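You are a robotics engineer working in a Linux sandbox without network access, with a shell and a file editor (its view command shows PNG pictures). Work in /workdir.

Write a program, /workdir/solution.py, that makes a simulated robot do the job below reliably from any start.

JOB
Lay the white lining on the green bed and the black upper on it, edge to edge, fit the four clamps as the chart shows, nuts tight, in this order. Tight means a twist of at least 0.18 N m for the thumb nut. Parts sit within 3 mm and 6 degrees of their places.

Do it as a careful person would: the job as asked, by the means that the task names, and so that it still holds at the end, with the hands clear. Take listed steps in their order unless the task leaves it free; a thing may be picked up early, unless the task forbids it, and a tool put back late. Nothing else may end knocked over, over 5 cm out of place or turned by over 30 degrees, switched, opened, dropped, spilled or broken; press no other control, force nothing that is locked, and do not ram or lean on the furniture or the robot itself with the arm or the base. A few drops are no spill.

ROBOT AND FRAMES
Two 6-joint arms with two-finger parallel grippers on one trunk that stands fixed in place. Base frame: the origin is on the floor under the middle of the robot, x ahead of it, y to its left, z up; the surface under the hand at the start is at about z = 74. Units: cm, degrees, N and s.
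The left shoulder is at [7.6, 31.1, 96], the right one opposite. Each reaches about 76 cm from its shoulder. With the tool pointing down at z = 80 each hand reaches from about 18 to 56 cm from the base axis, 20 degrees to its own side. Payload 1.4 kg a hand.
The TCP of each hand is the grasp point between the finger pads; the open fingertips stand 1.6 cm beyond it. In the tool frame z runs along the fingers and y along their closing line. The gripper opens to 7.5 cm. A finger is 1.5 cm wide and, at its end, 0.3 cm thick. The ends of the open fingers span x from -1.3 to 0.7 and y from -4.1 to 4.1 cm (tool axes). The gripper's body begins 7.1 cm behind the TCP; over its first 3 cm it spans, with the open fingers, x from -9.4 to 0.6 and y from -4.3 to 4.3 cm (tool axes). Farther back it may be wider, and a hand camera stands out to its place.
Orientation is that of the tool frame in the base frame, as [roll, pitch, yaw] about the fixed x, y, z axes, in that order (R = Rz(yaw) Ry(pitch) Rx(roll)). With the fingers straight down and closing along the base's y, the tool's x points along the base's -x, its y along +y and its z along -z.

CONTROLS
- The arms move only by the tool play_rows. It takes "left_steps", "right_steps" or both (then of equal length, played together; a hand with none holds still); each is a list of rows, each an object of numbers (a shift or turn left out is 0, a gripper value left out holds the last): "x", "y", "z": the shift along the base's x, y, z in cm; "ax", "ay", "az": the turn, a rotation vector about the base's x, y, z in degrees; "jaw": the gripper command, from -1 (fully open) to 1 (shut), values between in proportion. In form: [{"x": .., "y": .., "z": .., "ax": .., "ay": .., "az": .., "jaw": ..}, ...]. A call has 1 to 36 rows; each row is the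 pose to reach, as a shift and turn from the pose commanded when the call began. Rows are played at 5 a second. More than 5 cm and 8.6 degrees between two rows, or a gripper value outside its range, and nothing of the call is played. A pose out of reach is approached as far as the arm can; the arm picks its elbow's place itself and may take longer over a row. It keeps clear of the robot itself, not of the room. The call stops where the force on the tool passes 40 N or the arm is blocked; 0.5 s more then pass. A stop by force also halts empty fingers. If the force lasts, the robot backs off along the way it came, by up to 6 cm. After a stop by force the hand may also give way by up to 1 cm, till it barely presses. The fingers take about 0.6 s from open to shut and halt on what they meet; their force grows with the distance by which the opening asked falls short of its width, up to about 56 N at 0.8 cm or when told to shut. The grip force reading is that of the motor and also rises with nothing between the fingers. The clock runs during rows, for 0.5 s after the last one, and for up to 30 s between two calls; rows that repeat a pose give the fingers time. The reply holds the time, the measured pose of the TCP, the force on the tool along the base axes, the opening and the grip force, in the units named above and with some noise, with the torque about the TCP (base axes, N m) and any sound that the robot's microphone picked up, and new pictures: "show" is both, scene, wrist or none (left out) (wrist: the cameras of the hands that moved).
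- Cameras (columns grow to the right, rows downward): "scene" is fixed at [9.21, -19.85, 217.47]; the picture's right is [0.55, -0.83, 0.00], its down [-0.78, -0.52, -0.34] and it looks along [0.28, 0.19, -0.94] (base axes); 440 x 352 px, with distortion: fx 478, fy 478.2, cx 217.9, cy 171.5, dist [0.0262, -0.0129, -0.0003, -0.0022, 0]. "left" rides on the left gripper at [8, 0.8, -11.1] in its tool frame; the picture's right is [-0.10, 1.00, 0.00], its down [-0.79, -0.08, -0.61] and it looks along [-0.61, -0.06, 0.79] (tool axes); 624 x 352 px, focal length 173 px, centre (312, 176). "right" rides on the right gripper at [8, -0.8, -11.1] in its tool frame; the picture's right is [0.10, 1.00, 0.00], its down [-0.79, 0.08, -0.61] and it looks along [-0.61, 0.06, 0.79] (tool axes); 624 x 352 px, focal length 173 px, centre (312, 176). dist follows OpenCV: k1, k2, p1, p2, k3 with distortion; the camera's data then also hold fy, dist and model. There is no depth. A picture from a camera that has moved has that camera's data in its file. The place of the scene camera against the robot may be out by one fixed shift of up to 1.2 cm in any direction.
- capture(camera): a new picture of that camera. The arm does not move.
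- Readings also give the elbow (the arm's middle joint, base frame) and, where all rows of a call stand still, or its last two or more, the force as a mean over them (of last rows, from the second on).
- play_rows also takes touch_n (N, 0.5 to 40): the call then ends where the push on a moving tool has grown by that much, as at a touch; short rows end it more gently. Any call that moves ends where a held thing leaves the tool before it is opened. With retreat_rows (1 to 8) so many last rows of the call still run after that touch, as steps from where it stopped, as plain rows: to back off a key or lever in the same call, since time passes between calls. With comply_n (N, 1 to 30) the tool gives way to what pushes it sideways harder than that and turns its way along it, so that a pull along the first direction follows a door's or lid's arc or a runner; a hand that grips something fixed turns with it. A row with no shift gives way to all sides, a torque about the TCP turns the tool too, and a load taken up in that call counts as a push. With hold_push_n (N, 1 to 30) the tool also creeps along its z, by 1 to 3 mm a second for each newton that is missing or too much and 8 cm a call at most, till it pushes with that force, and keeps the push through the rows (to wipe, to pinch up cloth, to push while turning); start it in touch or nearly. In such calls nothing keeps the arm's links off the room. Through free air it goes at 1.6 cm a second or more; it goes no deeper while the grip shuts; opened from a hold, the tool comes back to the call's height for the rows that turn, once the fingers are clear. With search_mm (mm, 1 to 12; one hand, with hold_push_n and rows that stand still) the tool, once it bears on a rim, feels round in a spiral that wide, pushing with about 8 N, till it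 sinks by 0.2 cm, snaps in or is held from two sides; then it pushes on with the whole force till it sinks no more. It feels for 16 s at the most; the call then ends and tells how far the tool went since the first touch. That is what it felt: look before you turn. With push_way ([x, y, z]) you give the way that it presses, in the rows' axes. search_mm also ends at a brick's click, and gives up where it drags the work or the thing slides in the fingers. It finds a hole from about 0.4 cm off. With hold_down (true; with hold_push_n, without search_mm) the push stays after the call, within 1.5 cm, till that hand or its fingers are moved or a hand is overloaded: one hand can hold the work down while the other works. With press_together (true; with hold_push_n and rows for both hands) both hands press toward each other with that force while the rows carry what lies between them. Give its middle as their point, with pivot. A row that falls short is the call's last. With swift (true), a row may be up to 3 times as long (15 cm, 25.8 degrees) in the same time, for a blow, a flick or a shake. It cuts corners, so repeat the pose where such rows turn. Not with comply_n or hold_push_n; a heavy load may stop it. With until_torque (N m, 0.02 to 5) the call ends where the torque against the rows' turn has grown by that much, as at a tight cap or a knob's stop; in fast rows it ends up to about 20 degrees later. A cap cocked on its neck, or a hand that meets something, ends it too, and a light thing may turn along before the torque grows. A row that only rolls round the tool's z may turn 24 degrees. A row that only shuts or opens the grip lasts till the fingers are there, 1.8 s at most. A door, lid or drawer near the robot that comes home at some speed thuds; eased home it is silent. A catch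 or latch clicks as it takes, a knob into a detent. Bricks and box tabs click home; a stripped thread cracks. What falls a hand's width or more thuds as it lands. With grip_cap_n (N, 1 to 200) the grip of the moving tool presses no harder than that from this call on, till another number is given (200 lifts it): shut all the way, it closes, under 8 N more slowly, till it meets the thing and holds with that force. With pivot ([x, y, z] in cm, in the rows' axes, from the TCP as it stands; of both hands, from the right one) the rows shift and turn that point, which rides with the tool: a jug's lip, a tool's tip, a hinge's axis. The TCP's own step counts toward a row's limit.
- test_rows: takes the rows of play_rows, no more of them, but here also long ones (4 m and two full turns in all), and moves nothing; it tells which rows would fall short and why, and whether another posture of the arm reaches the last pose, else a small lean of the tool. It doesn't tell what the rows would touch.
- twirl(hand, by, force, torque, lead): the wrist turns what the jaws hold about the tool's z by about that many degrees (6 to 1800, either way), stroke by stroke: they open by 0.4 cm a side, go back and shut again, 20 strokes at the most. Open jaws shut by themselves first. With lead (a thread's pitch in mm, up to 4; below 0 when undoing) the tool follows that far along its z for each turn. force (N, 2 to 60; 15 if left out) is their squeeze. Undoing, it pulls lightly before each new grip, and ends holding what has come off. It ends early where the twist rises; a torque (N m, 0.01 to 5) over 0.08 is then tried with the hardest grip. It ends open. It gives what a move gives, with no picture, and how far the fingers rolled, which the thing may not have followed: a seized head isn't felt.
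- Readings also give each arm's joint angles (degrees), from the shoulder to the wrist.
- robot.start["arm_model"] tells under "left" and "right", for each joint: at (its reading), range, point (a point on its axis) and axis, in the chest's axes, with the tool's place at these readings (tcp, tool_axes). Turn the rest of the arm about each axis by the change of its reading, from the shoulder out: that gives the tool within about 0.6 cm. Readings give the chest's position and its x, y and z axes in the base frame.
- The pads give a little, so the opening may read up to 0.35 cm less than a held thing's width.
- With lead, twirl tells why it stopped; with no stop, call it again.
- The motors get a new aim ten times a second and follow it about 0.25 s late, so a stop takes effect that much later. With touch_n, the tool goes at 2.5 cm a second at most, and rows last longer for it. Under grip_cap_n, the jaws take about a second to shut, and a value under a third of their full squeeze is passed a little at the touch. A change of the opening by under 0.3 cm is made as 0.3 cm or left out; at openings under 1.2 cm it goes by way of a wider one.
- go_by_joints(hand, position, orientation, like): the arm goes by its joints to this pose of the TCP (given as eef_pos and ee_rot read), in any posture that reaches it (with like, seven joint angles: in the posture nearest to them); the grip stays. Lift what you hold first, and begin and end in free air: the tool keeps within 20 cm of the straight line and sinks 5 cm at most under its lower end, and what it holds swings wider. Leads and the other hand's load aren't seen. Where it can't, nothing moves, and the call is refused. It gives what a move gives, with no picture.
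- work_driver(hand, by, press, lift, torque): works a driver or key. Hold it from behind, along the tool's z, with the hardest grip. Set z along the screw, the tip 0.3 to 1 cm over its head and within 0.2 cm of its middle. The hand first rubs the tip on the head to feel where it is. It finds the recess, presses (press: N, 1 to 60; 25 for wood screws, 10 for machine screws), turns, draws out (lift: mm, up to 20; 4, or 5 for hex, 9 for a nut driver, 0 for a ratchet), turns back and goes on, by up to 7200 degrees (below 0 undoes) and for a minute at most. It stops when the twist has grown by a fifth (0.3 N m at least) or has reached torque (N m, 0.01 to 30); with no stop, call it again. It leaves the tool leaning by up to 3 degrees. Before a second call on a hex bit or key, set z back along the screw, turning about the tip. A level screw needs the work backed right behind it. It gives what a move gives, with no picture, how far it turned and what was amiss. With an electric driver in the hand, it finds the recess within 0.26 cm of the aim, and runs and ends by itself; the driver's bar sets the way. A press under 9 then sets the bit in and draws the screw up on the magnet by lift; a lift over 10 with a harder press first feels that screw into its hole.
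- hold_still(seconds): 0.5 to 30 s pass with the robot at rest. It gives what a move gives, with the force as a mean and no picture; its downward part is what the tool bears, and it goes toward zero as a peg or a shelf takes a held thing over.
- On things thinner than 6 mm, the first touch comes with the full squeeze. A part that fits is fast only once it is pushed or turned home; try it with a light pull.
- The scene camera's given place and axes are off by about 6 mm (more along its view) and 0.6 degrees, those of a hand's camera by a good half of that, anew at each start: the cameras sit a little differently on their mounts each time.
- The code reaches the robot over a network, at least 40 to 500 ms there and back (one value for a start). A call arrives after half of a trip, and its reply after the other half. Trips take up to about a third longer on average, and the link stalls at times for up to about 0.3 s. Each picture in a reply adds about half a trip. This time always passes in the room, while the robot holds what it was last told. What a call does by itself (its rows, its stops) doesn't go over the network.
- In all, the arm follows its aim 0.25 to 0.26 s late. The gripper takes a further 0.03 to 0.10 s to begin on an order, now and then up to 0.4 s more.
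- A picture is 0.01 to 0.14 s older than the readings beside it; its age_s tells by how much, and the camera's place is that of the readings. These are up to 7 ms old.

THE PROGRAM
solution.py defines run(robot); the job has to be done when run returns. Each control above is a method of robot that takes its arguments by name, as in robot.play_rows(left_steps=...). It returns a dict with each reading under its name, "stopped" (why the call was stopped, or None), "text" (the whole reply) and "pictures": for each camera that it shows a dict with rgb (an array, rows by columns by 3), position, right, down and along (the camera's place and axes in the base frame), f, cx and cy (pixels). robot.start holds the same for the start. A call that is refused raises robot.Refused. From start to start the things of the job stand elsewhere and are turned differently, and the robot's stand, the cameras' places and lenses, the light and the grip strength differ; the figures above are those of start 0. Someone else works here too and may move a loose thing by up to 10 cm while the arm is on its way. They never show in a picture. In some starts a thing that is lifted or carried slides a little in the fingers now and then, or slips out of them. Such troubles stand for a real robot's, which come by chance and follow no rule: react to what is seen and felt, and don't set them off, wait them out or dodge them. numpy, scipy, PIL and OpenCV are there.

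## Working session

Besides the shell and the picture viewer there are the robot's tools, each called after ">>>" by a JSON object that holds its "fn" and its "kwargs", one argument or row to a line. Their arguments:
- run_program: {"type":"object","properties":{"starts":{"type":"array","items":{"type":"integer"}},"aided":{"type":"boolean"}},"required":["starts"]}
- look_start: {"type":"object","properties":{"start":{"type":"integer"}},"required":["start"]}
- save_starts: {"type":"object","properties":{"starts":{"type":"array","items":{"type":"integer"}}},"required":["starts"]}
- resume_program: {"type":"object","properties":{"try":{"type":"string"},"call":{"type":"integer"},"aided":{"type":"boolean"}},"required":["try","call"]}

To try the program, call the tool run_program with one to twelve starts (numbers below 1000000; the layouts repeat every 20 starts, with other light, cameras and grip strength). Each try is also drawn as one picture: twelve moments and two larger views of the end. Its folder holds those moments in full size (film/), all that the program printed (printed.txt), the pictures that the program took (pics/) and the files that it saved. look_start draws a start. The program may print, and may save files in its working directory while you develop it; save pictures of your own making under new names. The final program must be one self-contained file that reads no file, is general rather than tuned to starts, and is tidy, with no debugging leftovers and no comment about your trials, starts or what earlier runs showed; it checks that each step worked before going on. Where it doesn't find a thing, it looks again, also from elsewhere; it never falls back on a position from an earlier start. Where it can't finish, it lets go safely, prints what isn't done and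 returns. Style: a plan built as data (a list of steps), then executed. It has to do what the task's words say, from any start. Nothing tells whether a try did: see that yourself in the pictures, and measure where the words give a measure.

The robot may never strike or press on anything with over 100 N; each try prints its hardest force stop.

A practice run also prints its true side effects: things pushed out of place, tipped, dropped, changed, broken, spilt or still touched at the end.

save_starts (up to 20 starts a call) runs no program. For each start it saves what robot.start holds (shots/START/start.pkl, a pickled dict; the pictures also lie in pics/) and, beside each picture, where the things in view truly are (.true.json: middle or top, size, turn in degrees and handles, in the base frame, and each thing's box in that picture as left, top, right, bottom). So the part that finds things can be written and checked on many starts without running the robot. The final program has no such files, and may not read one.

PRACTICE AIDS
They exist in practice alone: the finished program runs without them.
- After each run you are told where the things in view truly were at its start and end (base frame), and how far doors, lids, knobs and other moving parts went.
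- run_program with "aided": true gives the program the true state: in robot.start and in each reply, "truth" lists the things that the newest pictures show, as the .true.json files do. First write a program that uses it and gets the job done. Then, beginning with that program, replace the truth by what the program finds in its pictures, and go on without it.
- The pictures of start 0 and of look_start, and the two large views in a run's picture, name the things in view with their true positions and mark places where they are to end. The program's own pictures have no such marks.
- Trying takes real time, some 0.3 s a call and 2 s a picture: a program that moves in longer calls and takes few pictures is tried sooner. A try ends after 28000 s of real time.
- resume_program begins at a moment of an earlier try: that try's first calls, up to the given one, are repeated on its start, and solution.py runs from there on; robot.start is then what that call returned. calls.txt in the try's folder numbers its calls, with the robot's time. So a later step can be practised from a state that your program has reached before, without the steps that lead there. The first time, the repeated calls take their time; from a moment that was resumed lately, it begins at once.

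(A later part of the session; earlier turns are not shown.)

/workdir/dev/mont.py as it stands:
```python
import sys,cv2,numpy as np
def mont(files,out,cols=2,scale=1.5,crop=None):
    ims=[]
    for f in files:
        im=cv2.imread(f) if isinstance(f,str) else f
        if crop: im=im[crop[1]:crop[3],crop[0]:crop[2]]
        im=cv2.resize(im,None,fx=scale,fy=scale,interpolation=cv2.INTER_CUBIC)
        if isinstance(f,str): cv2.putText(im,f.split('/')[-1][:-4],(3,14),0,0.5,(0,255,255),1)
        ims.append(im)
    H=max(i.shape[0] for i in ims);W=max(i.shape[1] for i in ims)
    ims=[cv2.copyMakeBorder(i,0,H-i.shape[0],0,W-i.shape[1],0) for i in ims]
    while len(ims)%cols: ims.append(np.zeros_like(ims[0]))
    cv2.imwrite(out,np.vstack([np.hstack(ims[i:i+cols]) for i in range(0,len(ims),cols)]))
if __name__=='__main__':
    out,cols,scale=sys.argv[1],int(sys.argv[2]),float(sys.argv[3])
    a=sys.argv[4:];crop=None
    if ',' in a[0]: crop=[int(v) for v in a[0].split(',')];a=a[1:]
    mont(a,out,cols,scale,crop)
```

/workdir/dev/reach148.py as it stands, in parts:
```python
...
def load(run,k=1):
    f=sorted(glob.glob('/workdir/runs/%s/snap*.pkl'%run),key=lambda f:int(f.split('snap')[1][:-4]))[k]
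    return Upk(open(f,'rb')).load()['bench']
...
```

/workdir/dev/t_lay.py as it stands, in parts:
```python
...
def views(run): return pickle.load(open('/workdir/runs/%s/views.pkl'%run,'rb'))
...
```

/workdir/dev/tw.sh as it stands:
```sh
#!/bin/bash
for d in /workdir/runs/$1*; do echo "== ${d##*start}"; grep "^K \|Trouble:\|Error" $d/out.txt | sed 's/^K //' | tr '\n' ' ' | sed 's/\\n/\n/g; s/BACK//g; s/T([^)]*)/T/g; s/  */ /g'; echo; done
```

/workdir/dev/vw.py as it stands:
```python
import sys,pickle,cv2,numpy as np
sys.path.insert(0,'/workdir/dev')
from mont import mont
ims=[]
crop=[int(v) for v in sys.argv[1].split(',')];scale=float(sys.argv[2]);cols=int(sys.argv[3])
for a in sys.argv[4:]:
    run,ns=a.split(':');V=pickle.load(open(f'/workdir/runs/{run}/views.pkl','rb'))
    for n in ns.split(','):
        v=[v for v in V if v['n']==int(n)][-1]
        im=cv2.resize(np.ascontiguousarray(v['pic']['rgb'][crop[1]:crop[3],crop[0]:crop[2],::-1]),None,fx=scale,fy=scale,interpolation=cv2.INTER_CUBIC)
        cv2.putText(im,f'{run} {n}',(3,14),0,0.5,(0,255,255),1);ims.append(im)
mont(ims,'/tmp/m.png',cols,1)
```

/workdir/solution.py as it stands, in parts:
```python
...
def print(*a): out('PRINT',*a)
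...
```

```bash
cd /workdir; cp final_v2.py solution.py; for d in runs/082*; do echo -n "${d##*start} "; grep "^K \|Trouble:\|Error" $d/out.txt | sed 's/^K //; s/T([^)]*) /T/; s/l-pinchl //; s/BACK/|/' | tr '\n' ' ' | sed 's/if time.*/WALL/; s/\b0\././g; s/  */ /g'; echo; done
```

```text
106 H-3 x-6.3 p7 g0.26 Tt-6 s1.6 Tt-5 s1.6 | H-2 x-6.3 p8 g0.26 Tt-4 s1.6 Tt-5 s1.6 | H-3 x-6.5 p6 g0.26 Tt-4 s1.2 Tt-5 s1.2 | H-4 x-6.1 p7 g0.26 Tt-6 s1.6 Tt-7 s1.2 | H-4 x-6.3 p8 g0.29 Tt-4 s2.4 Tnone Tt-12 s-.0 | H-6 x-6.3 p6 g0.26 Tt-8 s2.0 Tt-7 s1.6 | H-4 x-6.5 p7 g0.29 Tnone Tnone Tnone Tnone | <run_path>.Trouble: the lining isn't in sight 
133 H-4 x-6.3 p7 g0.28 Tt-5 s1.2 Tt-4 s1.6 | H-3 x-6.3 p8 g0.25 Tt-5 s1.2 Tt-5 s1.2 | H-2 x-6.5 p6 g0.25 Tt-5 s1.2 Tt-4 s1.2 | H0 x-6.1 p7 g0.25 Tt-4 s1.2 Tt-3 s1.2 | H-3 x-6.3 p8 g0.25 Tt-5 s1.2 Tt-4 s1.2 | H-2 x-6.3 p6 g0.25 Tt-5 s1.2 Tt-3 s2.0 | H-1 x-6.5 p7 g0.31 Tt-6 s2.0 Tt-6 s2.0 | H-3 x-6.1 p8 g0.25 Tt-7 s0.4 Tt-6 s0.8 | H-3 x-6.3 p6 g0.25 Tt-5 s0.8 Tt-5 s0.8 | H-6 x-6.3 p7 g0.28 Tt-7 s0.8 Tt-7 s1.2 | H-1 x-6.5 p8 g0.25 Tt-5 s1.2 Tt-5 s1.2 | H-5 x-6.1 p6 g0.28 Tt-6 s2.0 WALL
134 H-3 x-6.3 p7 g0.27 Tt-6 s1.6 Tt-5 s1.6 | H-5 x-6.3 p8 g0.26 Tt-7 s1.2 Tt-8 s1.2 | H-4 x-6.5 p6 g0.26 Tt-6 s1.2 Tt-6 s1.2 | H-3 x-6.1 p7 g0.26 Tt-6 s1.2 Tt-4 s1.6 | H-5 x-6.3 p8 g0.26 Tt-9 s1.6 Tt-9 s1.2 | H-2 x-6.3 p6 g0.26 Tt-5 s1.6 Tt-6 s1.6 | H-2 x-6.5 p7 g0.32 Tt6 s2.0 Tnone Tnone Tnone | <run_path>.Trouble: the lining doesn't keep its place 
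137 H-4 x-6.3 p7 g0.27 Tt-5 s1.2 Tt-5 s1.2 | H-3 x-6.3 p8 g0.26 Tt-5 s1.2 Tt-4 s1.6 | H-3 x-6.5 p6 g0.26 Tnone Tt-6 s0.8 | H-2 x-6.1 p7 g0.26 Tt-4 s1.6 Tt-8 s1.2 | H-2 x-6.3 p8 g0.25 Tt-2 s1.6 Tt-4 s1.2 | H-1 x-6.3 p6 g0.25 Tt-1 s1.6 Tt-1 s1.6 | H-1 x-6.5 p7 g0.30 Tnone Tnone Tnone Tnone | <run_path>.Trouble: the lining isn't in sight 
219 H-4 x-5.1 p7 g0.27 Tt-4 s0.8 Tt-4 s0.8 | x-6.3 p8 g5.03 FAIL x-6.5 p6 g5.02 FAIL H-0 x-6.1 p7 g0.27 Tt4 s1.6 Tt-6 s1.2 | H-7 x-5.1 p8 g0.27 Tt-13 s2.4! Tt-12 s2.4 | H-5 x-6.3 p6 g0.26 Tt-8 s2.0 Tt-9 s1.6 | H-3 x-5.3 p7 g0.27 Tt-4 s2.4 Tt-3 s2.8 | H-1 x-6.1 p8 g0.26 Tt-3 s2.4 Tt-3 s2.4 | H-4 x-6.3 p6 g0.26 Tt-4 s1.6 Tt-4 s1.6 | H-5 x-6.3 p7 g0.26 Tt-5 s1.6 Tt-4 s1.6 | H-1 x-5.3 p8 g0.27 Tt-1 s1.6 Tt-3 s2.0 | x-4.9 p6 g5.05 FAIL H1 x-5.1 p7 g0.26 Tt-1 s2.0 Tt-4 s2.0 | x-5.1 p8 g4.96 FAIL 
```

```bash
cd /workdir; cmp solution.py final_v2.py && echo "solution.py = final_v2"; python3 - <<'E'
import pickle
for r in ('106','137','134'):
    V=pickle.load(open(f'runs/082_start{r}/views.pkl','rb'));print(r,[v['n'] for v in V if v['side']=='left'][-22:])
E
```

```text
solution.py = final_v2
106 [100, 103, 107, 109, 113, 116, 119, 123, 125, 129, 133, 136, 139, 142, 146, 147, 148, 149, 150, 151, 152, 153]
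137 [94, 97, 101, 103, 107, 111, 115, 119, 121, 125, 128, 132, 135, 138, 142, 143, 144, 145, 146, 147, 148, 149]
134 [111, 115, 119, 121, 125, 128, 132, 135, 138, 142, 144, 145, 147, 148, 150, 151, 153, 154, 156, 157, 159, 160]
```

```bash
cd /workdir && ls && cmp solution.py final_v2.py; wc -l solution.py final_v2.py; cat src/60_cloth.py
```

```text
__pycache__
build.py
dev
final_v1.py
final_v2.py
pics
runs
shots
solution.py
src
src_ctx10
src_ctx11
src_ctx12
src_ctx13
src_ctx13b
src_ctx5
src_ctx6
src_ctx8
src_ctx9
start0
v
  2431 solution.py
  2431 final_v2.py
  4862 total


# ---------------------------------------------------------------- the cloths

PINCH_GAP, RELEASE_GAP = 4.0, 5.0
PINCH_GRIP = 20
PINCH_SHIFTS = (0, 0, -0.2, 0.15)
PINCHES, LAYS = 10, 10
LARGEST_SPIN = 13 * DEG
SMOOTHING_PUSH, SLIDING_PUSH = 3.5, 1.5
HEEL_X, THROAT_X = CLOTH[:, 0].max(), CLOTH[-1, 0]
BED_VIEWS = [(1, 1, 86, -15, 0), (2, 4, 88, -45, 0)]


def splayed(angle):
    """The cloth's outline with each wing turned outward about the throat, its middle kept."""
    x, y = (CLOTH - [THROAT_X, 0]).T
    return CLOTH + angle * np.column_stack([5.5 - np.abs(y), np.sign(y) * x])


def fit_cloth(view, cloth, guesses, on_bed, from_x=-6):
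    """The cloth's pose near one of these and the splay of its wings, from its edges behind from_x.

    Gives None for both if the edges aren't there.
    """
    check = green_beside(1) if on_bed and cloth is LINING else None

    def fitted(start, splay, reaches):
        outline = flat_outline(splayed(splay), 0.4, cloth.thickness,
                               lambda points: points[:, 0] > from_x)
        body = Body(start, outline, cloth.on_bed if on_bed else cloth.on_table,
                    flat_spread(3, 0.2), check=check)
        fit(view, [body], reaches, move_camera=False)
        return body, splay

    def closest(fits):
        return max(fits, key=lambda result: result[0].closeness)

    best, _ = closest(fitted(guess @ pose(cloth.thickness * UP), 0.7 * DEG, (10, 7, 4, 3))
                      for guess in guesses)
    best, splay = closest(fitted(best.frame, splay, (8, 4, 3, 2.5))
                          for splay in np.arange(-3.2, 3.7, 0.4) * DEG)
    if best.closeness < max(20, 0 if check else 0.35 * best.in_view):
        return None, None
    return flat_pose(place_of(best.frame), guesses[0][2, 3]), splay


def bare_share(view, cloth, frame):
    """How much of a band inside the toe's edge shows what lies below, as a tuck lets it."""
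    points, tangents = along_edges(CLOTH, 0.4)
    band = points + tangents[:, ::-1] * [-1, 1]
    pixels, _ = view.project(apply(frame, at_height(band, cloth.thickness)))
    shown = view.shows(pixels)
    green, pale = (view.sample(image, pixels[shown, None])
                   for image in (view.tint("green"), 12 + view.channels["pale"]))
    bare = ((green > 0.17) | (pale > 2 * np.median(pale)))[band[shown, 0] < -2]
    return bare.sum() / max(len(bare), 1)


def round_about(frame):
    return [shifted(frame, [*shift, 0]) for shift in [(0, 0), *circle(1.5, 6)]]


def turned_about(frame, x, yaw):
    """The frame turned about this point on its own x axis."""
    return frame @ flat_pose([x, 0, yaw], 0) @ pose([-x, 0, 0])


def cloth_miss(frame, goal):
    """How far the cloth's outline lies from where it would at the goal, at the most."""
    outline = at_height(CLOTH, 0)
    return np.linalg.norm((apply(frame, outline) - apply(goal, outline))[:, :2], axis=1).max()


def lies_at(frame, goal, within):
    """Whether the cloth's middle is this near its goal, and no edge is much farther off."""
    return (np.hypot(*difference(goal, frame)[:2]) < within
            and cloth_miss(frame, goal) < within + 0.25)


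class Layer:
    """Lays a cloth on the bed. Pinched across the toe it hangs flat, and goes down heel first."""

    def __init__(self, bench, cloth):
        self.bench, self.rig, self.cloth = bench, bench.rig, cloth
        self.goal = bench.pallet @ pose(UP * (BED_Z + LINING.thickness * len(bench.laid)))
        self.frame = self.rest = self.target = None
        self.arm = self.yaw = self.pinch_x = self.pinch_y = None
        self.shift = 0.0
        self.offset = self.way_back = self.drawn = None

    def hand(self, frame, x, z, tilt=0.0, y=0.0):
        """The tool with its fingertips over this point of a cloth, swung toward the heel."""
        tips = nudged(tool_pose([x, y, z], self.yaw), [0, 0, 0, 0, -tilt * DEG, 0])
        return frame @ tips @ inverse(FINGERTIPS)

    def skewed(self, frame):
        return turned_about(frame, self.pinch_x, np.sign(self.yaw) * self.cloth.skew)

    def seek(self, view, middle, reach, least=1.0):
        view.hide(apply(self.bench.pallet, prism(PLATE, TABLE_Z, BED_Z)))
        place = find_flat(view, view.tint(self.cloth.on_table), CLOTH, TABLE_Z, middle, reach,
                          least)
        if place is not None:
            return fit_cloth(view, self.cloth, round_about(flat_pose(place, TABLE_Z)), False)[0]

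    def find(self):
        """Finds the cloth on the table, and a free place on that side to put it back.

        On a second round of the lookouts, one with a wing folded under will do.
        """
        for least, lookout in itertools.product((1.0, 0.65), LOOKOUTS):
            self.bench.travel_both({arm: stance(arm, *lookout) for arm in self.bench.arms},
                                   gap=FULL_GAP, show="wrist")
            for arm in self.bench.arms:
                frame = self.seek(self.bench.look(arm), [38, arm.sign * 30], 30, least)
                if frame is not None:
                    side = np.sign((inverse(self.bench.pallet) @ frame)[1, 3])
                    self.rest = self.bench.pallet @ pose([-3.5, side * 30.5, TABLE_Z])
                    return frame
        raise Trouble("the %s isn't in sight" % self.cloth.name)

    def choose_pinch(self, frame):
        """Sets the arm, the way that it faces, and the first place for a pinch that it reaches.

        If no pinch can take the cloth to the bed, one will do that takes it to a handier place.
        """
        self.pinch_y = 0
        arms = sorted(self.bench.arms, key=lambda arm: arm.radius(frame[:3, 3]))
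        choices = [(self.goal, x) for x in self.cloth.places]
        choices += [(self.rest, x) for x in PINCH_PLACES]
        for (self.target, x), self.arm, way in itertools.product(choices, arms, (-1, 1)):
            self.pinch_x, self.yaw = x + self.shift, way * self.arm.sign * 90 * DEG
            poses = np.array([self.hand(self.skewed(frame), self.pinch_x, z) for z in (0, 3)])
            self.way_back = self.arm.reaches(poses, PINCH_GAP).all() and self.stages(frame)
            if self.way_back and self.stages(self.target):
                return self.arm, self.yaw
        raise Trouble("the %s is out of reach" % self.cloth.name)

    def hover(self, frame, **options):
        choice = self.choose_pinch(frame)
        self.bench.travel(self.arm, self.arm.eased(self.hand(frame, self.pinch_x + 2, 6)),
                          gap=PINCH_GAP, **options)
        return choice

    def approach(self):
        """Brings a hand over the cloth's toe; gives the cloth's pose as it is seen from there."""
        frame = self.find()
        for _ in range(6):
            choice = self.hover(frame, show="wrist")
            view = self.bench.look(self.arm)
            seen, _ = fit_cloth(view, self.cloth, round_about(frame), False)
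            if seen is None:
                seen = self.seek(view, frame[:2, 3], 14)
            elif cloth_miss(seen, frame) < 2 and self.choose_pinch(seen) == choice:
                return seen
            frame = self.find() if seen is None else seen
        raise Trouble("the %s doesn't keep its place" % self.cloth.name)

    @property
    def holds(self):
        return 0.15 < self.arm.gap < 0.6

    def see_wings(self, frame):
        """The held cloth's pose near this frame and its splay, by the wings that lie; or Nones."""
        on_bed = frame[2, 3] > PLATE_Z
        guesses = [turned_about(frame @ pose([x, 0, 0]), self.fold_x, yaw * DEG) for x in (0, 1.2)
                   for yaw in (range(-16, 17, 4) if on_bed else range(-40, 41, 4))]
        view = self.bench.look(self.arm, covered=on_bed)
        return fit_cloth(view, self.cloth, guesses, on_bed, from_x=2.5)

    def is_askew(self, frame, leeway):
        """Whether the fold just pinched up is too thin, or has spun the cloth round."""
        if self.arm.gap < self.cloth.fold - 0.1 * (leeway - 1):
            return True
        seen, _ = self.see_wings(frame @ pose([-PINCH_GAP / 2, 0, 0]))
        return seen is not None and abs(difference(seen, frame)[5]) > leeway * LARGEST_SPIN

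    def lift(self, *way):
        """Lifts the cloth along this way, and on up if the arm can, so that no corner trails."""
        top = shifted(way[-1], 3 * UP)
        self.rig.go(self.arm, *way, *[top] * self.arm.reaches(top[None], 0).sum(), stride=2.5)

    def pinch(self, frame, push, leeway=1.0):
        """Pinches up a fold across the toe, and peels the cloth off till it hangs."""
        arm, x, frame = self.arm, self.pinch_x, self.skewed(frame)
        self.offset = np.zeros(3)
        self.rig.go(arm, self.hand(frame, x, 3), self.hand(frame, x, 0.6), gap=PINCH_GAP)
        self.rig.stay(arm, hold=7, hold_push_n=push)
        self.pinch_y = (inverse(frame) @ arm.tool @ FINGERTIPS)[1, 3]
        self.rig.stay(arm, hold=1, hold_push_n=push, gap=0, grip_cap_n=PINCH_GRIP)
        if self.holds:
            self.rig.go(arm, self.hand(frame, x, 2), self.hand(frame, x + 1, 4, 5), stride=1.5,
                        show="wrist")
        if not self.holds or self.is_askew(frame, leeway):
            self.rig.relax(arm)
            self.let_go()
            return False
        self.lift(self.hand(frame, x + 5, 10, 20), self.way_back[0])
        return self.holds

    @property
    def fold_x(self):
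        return self.pinch_x + PINCH_GAP / 2

    def stages(self, frame):
        """The tool's poses that lay the cloth down at this frame; None if they are out of reach."""
        length, tools = HEEL_X - self.fold_x, []
        last_x, last_z = self.cloth.release
        for x, z, tilt in [(HEEL_X - 0.3, length + 2.5, 35), (HEEL_X - 0.3, length + 1.2, 35),
                           (HEEL_X - 0.3, length - 1, 35), (6, length - 4, 32),
                           (1.5, length - 6, 30), (self.fold_x + last_x, last_z, 25)]:
            choices = [self.hand(frame, x, z, less, self.pinch_y) for less in range(tilt, 0, -5)]
            choices += [self.arm.leaned(choices[0], lean * DEG) for lean in range(5, 31, 5)]
            good = self.arm.reaches(np.array(choices), 0)
            if not good.any():
                return None
            tools.append(choices[good.argmax()])
        return tools

    def draw_down(self, goal):
        """Sets the heel of the hanging cloth down, and draws the rest out to lie at the goal.

        Allows for how it hangs off true, as far as the arm reaches. Gives the frame aimed at;
        None if the goal is out of reach, and then the cloth goes back to where it came from.
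        """
        for share in (1, 0.5, 0):
            aim = goal @ flat_pose(share * self.offset, 0)
            self.drawn = self.stages(aim)
            if self.drawn:
                break
        else:
            aim, self.drawn = None, self.way_back
        self.rig.go(self.arm, *self.drawn[:2], hold=2)
        self.rig.trim(self.arm, self.drawn[1] @ FINGERTIPS, FINGERTIPS, within=0.12, tries=1,
                      hold=2)
        self.rig.go(self.arm, *self.drawn[2:], stride=1.2, show="wrist")
        return aim

    def take_up(self):
        self.lift(*self.drawn[4::-1])

    def let_go(self):
        self.rig.open_slowly(self.arm, RELEASE_GAP, 6)
        self.rig.stay(self.arm, hold=1)
        self.rig.go(self.arm, shifted(self.arm.tool, 3 * UP), stride=1.0)

    def try_out(self, goal, leeway, share):
        """Draws the cloth down, and learns this share of how it hangs from where its wings lie.

        Gives the pose that they show; None if they lie awry by more than the leeway allows.
        """
        aim = self.draw_down(goal)
        if aim is None or not self.holds:
            return None
        seen, splay = self.see_wings(aim)
        if seen is None:
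            return None
        offset = place_of(inverse(seen) @ aim)
        self.offset += share * (offset - self.offset)
        fair = (abs(offset[2]) < leeway * self.cloth.allowed_twist
                and abs(splay - 0.7 * DEG) < leeway * 2 * DEG)
        return seen if fair else None

    def put_down(self, leeway):
        """Lays the hanging cloth and takes it up again till it comes down in its place."""
        goal = self.goal
        for layer in self.bench.laid:
            goal = nudged(goal, 0.75 * difference(layer.frame, self.goal) * [1, 1, 0, 0, 0, 1])
        goal = goal @ flat_pose(np.sign([-1, -self.yaw, -self.yaw]) * self.cloth.spring, 0)
        awry = 0
        for attempt in range(LAYS):
            seen = self.try_out(goal, leeway, 0.8 if attempt < 2 else 0.55)
            awry += seen is None
            if awry == 2 or not self.holds:
                break
            if seen is not None and lies_at(seen, goal, self.cloth.allowed_miss + 0.02 * attempt):
                self.let_go()
                return True
            if attempt < LAYS - 1:
                self.take_up()
        self.put_back()
        for layer in self.bench.laid[:]:
            self.bench.laid.remove(layer)
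            layer.settle(layer.inspect()[0])
        return False

    def put_back(self):
        """Lays the cloth on the table, and does so again while a wing comes down folded."""
        for _ in range(3):
            if not self.holds:
                break
            self.take_up()
            if self.try_out(self.rest, 3, 0.9) is not None:
                break
        self.let_go()

    def lay(self):
        """Takes the cloth from the table to the bed, once a pinch has it hanging fair."""
        for attempt in range(PINCHES):
            leeway = 1 + 0.15 * max(attempt - 3, 0)
            self.shift = PINCH_SHIFTS[attempt % len(PINCH_SHIFTS)]
            frame = self.approach()
            if not self.pinch(frame, self.cloth.pushes[attempt % len(self.cloth.pushes)], leeway):
                continue
            if self.try_out(frame, leeway, 0.9) is None or self.target is self.rest:
                self.put_back()
                continue
            self.take_up()
            if self.put_down(1.5 * leeway):
                return
        raise Trouble("the %s can't be brought onto the bed" % self.cloth.name)

    def lay_anew(self, frame):
        """Takes the cloth up from the bed, so that its toe hangs free, and lays it again."""
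        self.hover(frame)
        if self.pinch(frame, self.cloth.pushes[0]) and not self.put_down(1.5):
            self.lay()

    def inspect(self):
        """The pose of the cloth on the bed, seen from above, and how much its toe leaves bare."""
        self.arm = min(self.bench.arms,
                       key=lambda arm: arm.radius(self.goal[:3, 3]) - 3 * (arm is self.arm))
        for place in BED_VIEWS:
            tool = self.arm.eased(self.bench.pallet @ stance(self.arm, *place))
            self.bench.travel(self.arm, tool, gap=FULL_GAP, show="wrist")
            view = self.bench.look(self.arm, covered=True)
            frame, _ = fit_cloth(view, self.cloth, round_about(self.goal), True)
            if frame is not None:
                return frame, bare_share(view, self.cloth, frame)
        raise Trouble("the %s doesn't lie flat on the bed" % self.cloth.name)

    def press(self, frame, x, gap, push):
        """Presses the fingertips on the laid cloth, one on each side of its middle line."""
        arm = self.arm
        for pitch in sorted(np.arange(-20, 41, 5) * DEG, key=abs):
            tool = frame @ tool_pose([x, 0, self.cloth.thickness], 0, pitch) @ inverse(FINGERTIPS)
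            if arm.reaches(np.array([shifted(tool, z * UP) for z in (-2, 3)]), FULL_GAP).all():
                break
        self.bench.travel(arm, shifted(tool, 3 * UP), gap=gap)
        self.rig.go(arm, shifted(tool, 0.8 * UP))
        self.rig.trim(arm, tool, within=0.15, tries=2)
        self.rig.press(arm, tool, push)

    def lift_off(self):
        self.rig.relax(self.arm)
        tool = self.arm.tool
        self.rig.go(self.arm, shifted(tool, 0.6 * UP), shifted(tool, 3 * UP), stride=1.0)

    def smooth(self, frame):
        """Strokes out the ridge that the pinch leaves along the toe."""
        for x, gap, spread in self.cloth.strokes:
            self.press(frame, x, gap, SMOOTHING_PUSH)
            self.rig.open_slowly(self.arm, gap + spread, 4)
            self.lift_off()

    def slide(self, frame, goal):
        """Slides the cloths on the bed under the fingertips, till the top one lies at the goal.

        A pressing hand's camera is out of true, so only the changes in its pictures count.
        """
        self.press(frame, 1, FULL_GAP, SLIDING_PUSH)
        seen, untrue = frame, None
        for _ in range(5):
            view = self.bench.look(self.arm, covered=True, pressing=True)
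            seen, _ = fit_cloth(view, self.cloth, [seen], True)
            if seen is None:
                break
            untrue = seen @ inverse(frame) if untrue is None else untrue
            step = difference(untrue @ goal, seen)
            step *= np.abs(step) > [0.07, 0.07, 1, 1, 1, 0.9 * DEG]
            if not step.any():
                break
            tips = nudged(seen, 0.8 * step) @ inverse(seen) @ self.arm.tool @ FINGERTIPS
            self.rig.trim(self.arm, tips, FINGERTIPS, LEVEL_WRIST, within=0.06, tries=7)
        self.lift_off()

    def settle(self, frame):
        """Slides what lies on the bed till its layers are about their place; notes where."""
        below = {layer: inverse(frame) @ layer.frame for layer in self.bench.laid}
        goal = self.goal
        for offset in below.values():
            goal = goal @ flat_pose(-place_of(offset) / 2, 0)
        for within in (0.11, 0.11, 0.12, 0.13, 0.15, 0.17, 0.2, 0.22, 0.24):
            if lies_at(frame, goal, within):
                break
            self.slide(frame, goal)
            frame, _ = self.inspect()
        for layer, offset in below.items():
            layer.frame = frame @ offset
        self.frame = frame
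        self.bench.laid.append(self)

    def run(self):
        self.lay()
        for tries_left in (2, 1, 0):
            self.smooth(self.inspect()[0])
            frame, bare = self.inspect()
            if bare < (0.1 if tries_left else 0.25):
                break
            if not tries_left:
                raise Trouble("the toe of the %s won't lie flat" % self.cloth.name)
            if not self.bench.laid:
                self.lay_anew(frame)
        self.settle(frame)
        for layer in self.bench.laid:
            if not lies_at(layer.frame, self.goal, 0.3):
                print("The %s may be more than 3 mm from its place." % layer.cloth.name)
```

```bash
cd /workdir && diff -r src_ctx13b src; cat build.py
```

```text
diff -r src_ctx13b/30_vision.py src/30_vision.py
242c242
< def find_flat(view, image, polygon, z, middle, reach, yaws=np.arange(0, 360, 10) * DEG):
---
> def find_flat(view, image, polygon, z, middle, reach, least=1.0):
246c246
<     Gives the place, or None if nothing stands out.
---
>     Gives the place, or None if nothing stands out by the least score.
255,256c255,256
<     best = (1.0, None)
<     for yaw in yaws:
---
>     best = (least, None)
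>     for yaw in np.arange(0, 360, 10) * DEG:
diff -r src_ctx13b/60_cloth.py src/60_cloth.py
8a9
> LARGEST_SPIN = 13 * DEG
99c100
<     def seek(self, view, middle, reach):
---
>     def seek(self, view, middle, reach, least=1.0):
101c102,103
<         place = find_flat(view, view.tint(self.cloth.on_table), CLOTH, TABLE_Z, middle, reach)
---
>         place = find_flat(view, view.tint(self.cloth.on_table), CLOTH, TABLE_Z, middle, reach,
>                           least)
106,107c108,112
<         """Finds the cloth on the table, and a free place on that side to put it back."""
<         for lookout in LOOKOUTS:
---
>         """Finds the cloth on the table, and a free place on that side to put it back.
> 
>         On a second round of the lookouts, one with a wing folded under will do.
>         """
>         for least, lookout in itertools.product((1.0, 0.65), LOOKOUTS):
111c116
<                 frame = self.seek(self.bench.look(arm), [38, arm.sign * 30], 30)
---
>                 frame = self.seek(self.bench.look(arm), [38, arm.sign * 30], 30, least)
158a164,183
>     def see_wings(self, frame):
>         """The held cloth's pose near this frame and its splay, by the wings that lie; or Nones."""
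>         on_bed = frame[2, 3] > PLATE_Z
>         guesses = [turned_about(frame @ pose([x, 0, 0]), self.fold_x, yaw * DEG) for x in (0, 1.2)
>                    for yaw in (range(-16, 17, 4) if on_bed else range(-40, 41, 4))]
>         view = self.bench.look(self.arm, covered=on_bed)
>         return fit_cloth(view, self.cloth, guesses, on_bed, from_x=2.5)
> 
>     def is_askew(self, frame, leeway):
>         """Whether the fold just pinched up is too thin, or has spun the cloth round."""
>         if self.arm.gap < self.cloth.fold - 0.1 * (leeway - 1):
>             return True
>         seen, _ = self.see_wings(frame @ pose([-PINCH_GAP / 2, 0, 0]))
>         return seen is not None and abs(difference(seen, frame)[5]) > leeway * LARGEST_SPIN
> 
>     def lift(self, *way):
>         """Lifts the cloth along this way, and on up if the arm can, so that no corner trails."""
>         top = shifted(way[-1], 3 * UP)
>         self.rig.go(self.arm, *way, *[top] * self.arm.reaches(top[None], 0).sum(), stride=2.5)
> 
168,169c193,195
<             self.rig.go(arm, self.hand(frame, x, 2), self.hand(frame, x + 1, 4, 5), stride=1.5)
<         if not self.holds or arm.gap < self.cloth.fold - 0.1 * (leeway - 1):
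---
>             self.rig.go(arm, self.hand(frame, x, 2), self.hand(frame, x + 1, 4, 5), stride=1.5,
>                         show="wrist")
>         if not self.holds or self.is_askew(frame, leeway):
173c199
<         self.rig.go(arm, self.hand(frame, x + 5, 10, 20), self.way_back[0])
---
>         self.lift(self.hand(frame, x + 5, 10, 20), self.way_back[0])
215c241
<         self.rig.go(self.arm, *self.drawn[4::-1], stride=2.5)
---
>         self.lift(*self.drawn[4::-1])
230,234c256
<         on_bed = goal[2, 3] > PLATE_Z
<         guesses = [turned_about(aim @ pose([x, 0, 0]), self.fold_x, yaw * DEG) for x in (0, 1.2)
<                    for yaw in (range(-16, 17, 4) if on_bed else range(-40, 41, 4))]
<         view = self.bench.look(self.arm, covered=on_bed)
<         seen, splay = fit_cloth(view, self.cloth, guesses, on_bed, from_x=2.5)
---
>         seen, splay = self.see_wings(aim)
248a271
>         awry = 0
251c274,275
<             if seen is None:
---
>             awry += seen is None
>             if awry == 2 or not self.holds:
253c277
<             if lies_at(seen, goal, self.cloth.allowed_miss + 0.02 * attempt):
---
>             if seen is not None and lies_at(seen, goal, self.cloth.allowed_miss + 0.02 * attempt):
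265c289,292
<         if self.holds:
---
>         """Lays the cloth on the table, and does so again while a wing comes down folded."""
>         for _ in range(3):
>             if not self.holds:
>                 break
267c294,295
<             self.draw_down(self.rest)
---
>             if self.try_out(self.rest, 3, 0.9) is not None:
>                 break
import sys,glob
parts=sorted(glob.glob('/workdir/src/*.py'))
if len(sys.argv)>1 and sys.argv[1]!='final':
    parts=[p for p in parts if p.split('/')[-1]<sys.argv[1]]+sys.argv[2:]
open('/workdir/solution.py','w').write(''.join(open(p).read() for p in parts))
```

```bash
cd /workdir && python3 dev/vw.py 160,0,480,230 1 4 082_start106:129,133,136,142,146 082_start137:128,132,135,142 082_start134:128,132,135,142; tail -25 runs/082_start106/printed.txt | cut -c1-200
```

```text
(no output)
```

View /tmp/m.png

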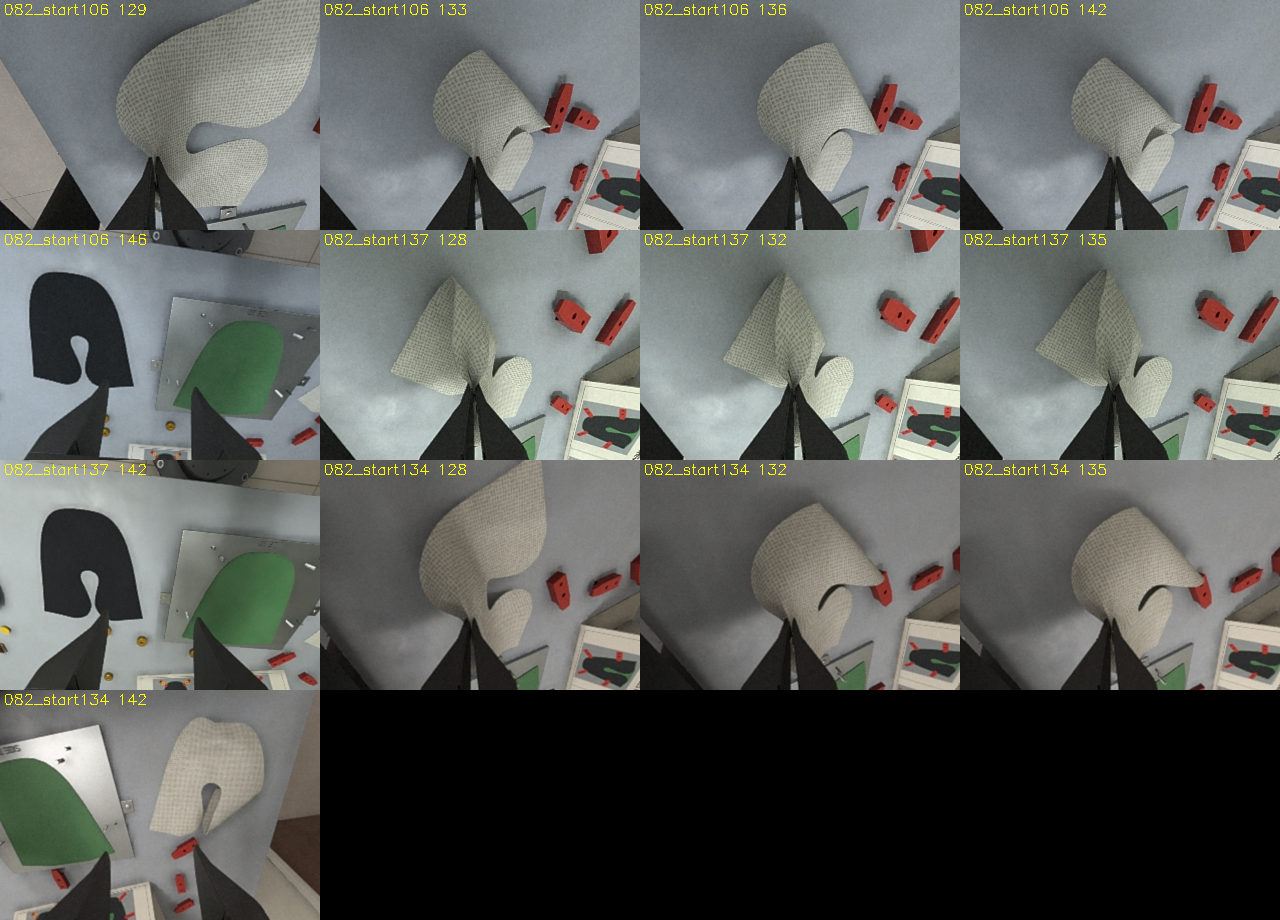

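```bash
cd /workdir && ls runs | tail -12; ls runs/082_start106 | head; cat dev/x33.py dev/x34.py; for d in runs/082*; do echo $d; cat $d/printed.txt | cut -c1-170 | tail -5; done
```

```text
080_start106
080_start113
080_start133
080_start134
080_start137
080_start219
081_start219
082_start106
082_start133
082_start134
082_start137
082_start219
calls.txt
calls2.txt
film
film.png
out.txt
pics
printed.txt
snap16.pkl
solution.py
views.pkl
WALL=1000
_sw=Layer.see_wings
def sw(s,frame):
    r=_sw(s,frame)
    if s.arm.tool[2,3]<frame[2,3]+6.5 and s.offset is not None and not s.offset.any(): K('H%s'%('none' if r[0] is None else '%.0f'%(difference(r[0],frame)[5]/DEG)))
    return r
Layer.see_wings=sw
def experiment(b,st):
    if st.get('step',-1)<0:
        for name,action,*a in PLAN[:4]: action(b,*a)
        snap(step=3)
    s=Layer(b,LINING)
    for attempt in range(14):
        s.shift = PINCH_SHIFTS[attempt % len(PINCH_SHIFTS)]
        frame = s.approach()
        if not s.pinch(frame, s.cloth.pushes[attempt % 3], 1): continue
        s.try_out(frame,1,0.9);s.put_back()
runs/082_start106
runs/082_start133
runs/082_start134
runs/082_start137
runs/082_start219
```

```bash
cd /workdir && sed -n 1,140p src/10_geometry.py; cat src/90_plan.py
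```

```text
"""Loads a stitching pallet: lining, upper, four finger clamps, four thumb nuts.

The arms read their own pose wrongly by degrees, so each arm is calibrated as it works, from
what its hand camera sees of the pallet and of its own fingers. Lengths are in cm and angles in
radians, except where a name says otherwise. A pose is a 4 x 4 matrix; a place is (x, y, yaw).
"""
import itertools
import re
import typing

import cv2
import numpy as np
from scipy import ndimage, spatial

DEG = np.pi / 180
UP = np.array([0.0, 0.0, 1.0])
SIDES = ("left", "right")


# ---------------------------------------------------------------- geometry

def turn(vector):
    return cv2.Rodrigues(np.asarray(vector, float))[0]


def turn_vector(rotation):
    return cv2.Rodrigues(np.ascontiguousarray(rotation))[0].ravel()


def pose(position, rotation=np.eye(3)):
    result = np.eye(4)
    result[:3, :3] = rotation
    result[:3, 3] = position
    return result


def inverse(frame):
    return pose(-frame[:3, :3].T @ frame[:3, 3], frame[:3, :3].T)


def apply(frame, points):
    return np.asarray(points, float) @ frame[:3, :3].T + frame[:3, 3]


def nudged(frame, step):
    """The frame shifted by step[:3] and turned about its own origin by step[3:], in world axes."""
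    return pose(frame[:3, 3] + step[:3], turn(step[3:]) @ frame[:3, :3])


def shifted(frame, shift):
    return pose(frame[:3, 3] + shift, frame[:3, :3])


def difference(goal, frame):
    """The step for which nudged(frame, step) is the goal."""
    return np.r_[goal[:3, 3] - frame[:3, 3], turn_vector(goal[:3, :3] @ frame[:3, :3].T)]


def flat_pose(place, z):
    return pose([place[0], place[1], z], turn([0, 0, place[2]]))


def place_of(frame):
    return np.array([frame[0, 3], frame[1, 3], np.arctan2(frame[1, 0], frame[0, 0])])


def tool_pose(position, yaw, pitch=0.0, roll=0.0):
    """Fingers down, the hand camera looking toward yaw; pitch swings the tips that way too."""
    rotation = turn([0, 0, yaw]) @ turn([0, -pitch, 0]) @ turn([roll, 0, 0])
    return pose(position, rotation @ np.diag([-1.0, 1.0, -1.0]))


def yaw_of(tool):
    return np.arctan2(-tool[0, 1], tool[1, 1])


def wrapped(angle):
    return (angle + np.pi) % (2 * np.pi) - np.pi


def unit(vectors):
    return vectors / np.maximum(np.linalg.norm(vectors, axis=-1, keepdims=True), 1e-9)


def cross(a, b):
    return np.stack([a[..., 1] * b[..., 2] - a[..., 2] * b[..., 1],
                     a[..., 2] * b[..., 0] - a[..., 0] * b[..., 2],
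                     a[..., 0] * b[..., 1] - a[..., 1] * b[..., 0]], -1)


def at_height(points, z):
    return np.column_stack([points, np.full(len(points), z)])


def mirrored(half):
    """A closed polygon, counterclockwise, from its half on the +y side given from -x on."""
    half = np.array(half, float)
    other = half * [1, -1]
    return np.vstack([other, half[::-1][half[::-1, 1] > 0]])


def circle(radius, count=24):
    angles = np.arange(count) * 2 * np.pi / count
    return radius * np.column_stack([np.cos(angles), np.sin(angles)])


def prism(polygon, low, high):
    return np.vstack([at_height(polygon, low), at_height(polygon, high)])


def along_edges(polygon, spacing, corner_gap=0.0):
    """Evenly spaced points on a closed polygon with their tangents, but none at sharp corners."""
    polygon = np.asarray(polygon, float)
    sides = np.roll(polygon, -1, 0) - polygon
    ends = np.r_[0, np.cumsum(np.linalg.norm(sides, axis=1))]
    count = max(int(ends[-1] / spacing), 4)
    runs = (np.arange(count) + 0.5) * ends[-1] / count
    index = np.searchsorted(ends, runs) - 1
    tangents = unit(sides)
    points = polygon[index] + tangents[index] * (runs - ends[index])[:, None]
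    keep = np.ones(count, bool)
    for corner in polygon[(tangents * np.roll(tangents, 1, 0)).sum(1) < 0.7]:
        keep &= np.linalg.norm(points - corner, axis=1) >= corner_gap
    return points[keep], tangents[index][keep]


def depth_inside(polygon, points):
    """Signed distance of each point from the polygon's outline, positive inside."""
    contour = np.asarray(polygon, np.float32)
    return np.array([cv2.pointPolygonTest(contour, (float(p[0]), float(p[1])), True)
                     for p in points])


# ---------------------------------------------------------------- shapes of the things

TABLE_Z = 74.0
PLATE_Z = TABLE_Z + 0.77
BED_Z = TABLE_Z + 1.1
STUD_TOP_Z = PLATE_Z + 2.3



# ---------------------------------------------------------------- the plan

SEAT_NAMES = ("toe left", "toe right", "heel left", "heel right")
SEAT_ORDER = (2, 3, 0, 1)


def lay(bench, cloth):
    Layer(bench, cloth).run()


def fit_on_stud(bench, fitter, index):
    fitter(bench, index).run()


PLAN = [
    ("find the pallet", Bench.find_pallet),
    ("find the chart", Bench.find_chart),
    *(("calibrate the %s arm" % side, Bench.calibrate, side) for side in SIDES),
    *(("lay the %s" % cloth.name, lay, cloth) for cloth in (LINING, UPPER)),
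    ("find the clamps and nuts", Bench.search, 0),
    *(("fit the %s %s" % (SEAT_NAMES[index], fitter.kind.name), fit_on_stud, fitter, index)
      for fitter in (ClampFitter, NutFitter) for index in SEAT_ORDER),
    ("take the hands clear", Bench.stand_clear),
]


def run(robot):
    bench = Bench(Rig(robot))
    for number, (name, action, *arguments) in enumerate(PLAN):
        try:
            action(bench, *arguments)
        except (Trouble, robot.Refused) as trouble:
            print("Giving up, as %s." % trouble)
            print("Not done: %s." % "; ".join(step[0] for step in PLAN[number:]))
            bench.stand_clear()
            return
        print("Done: %s." % name)
```

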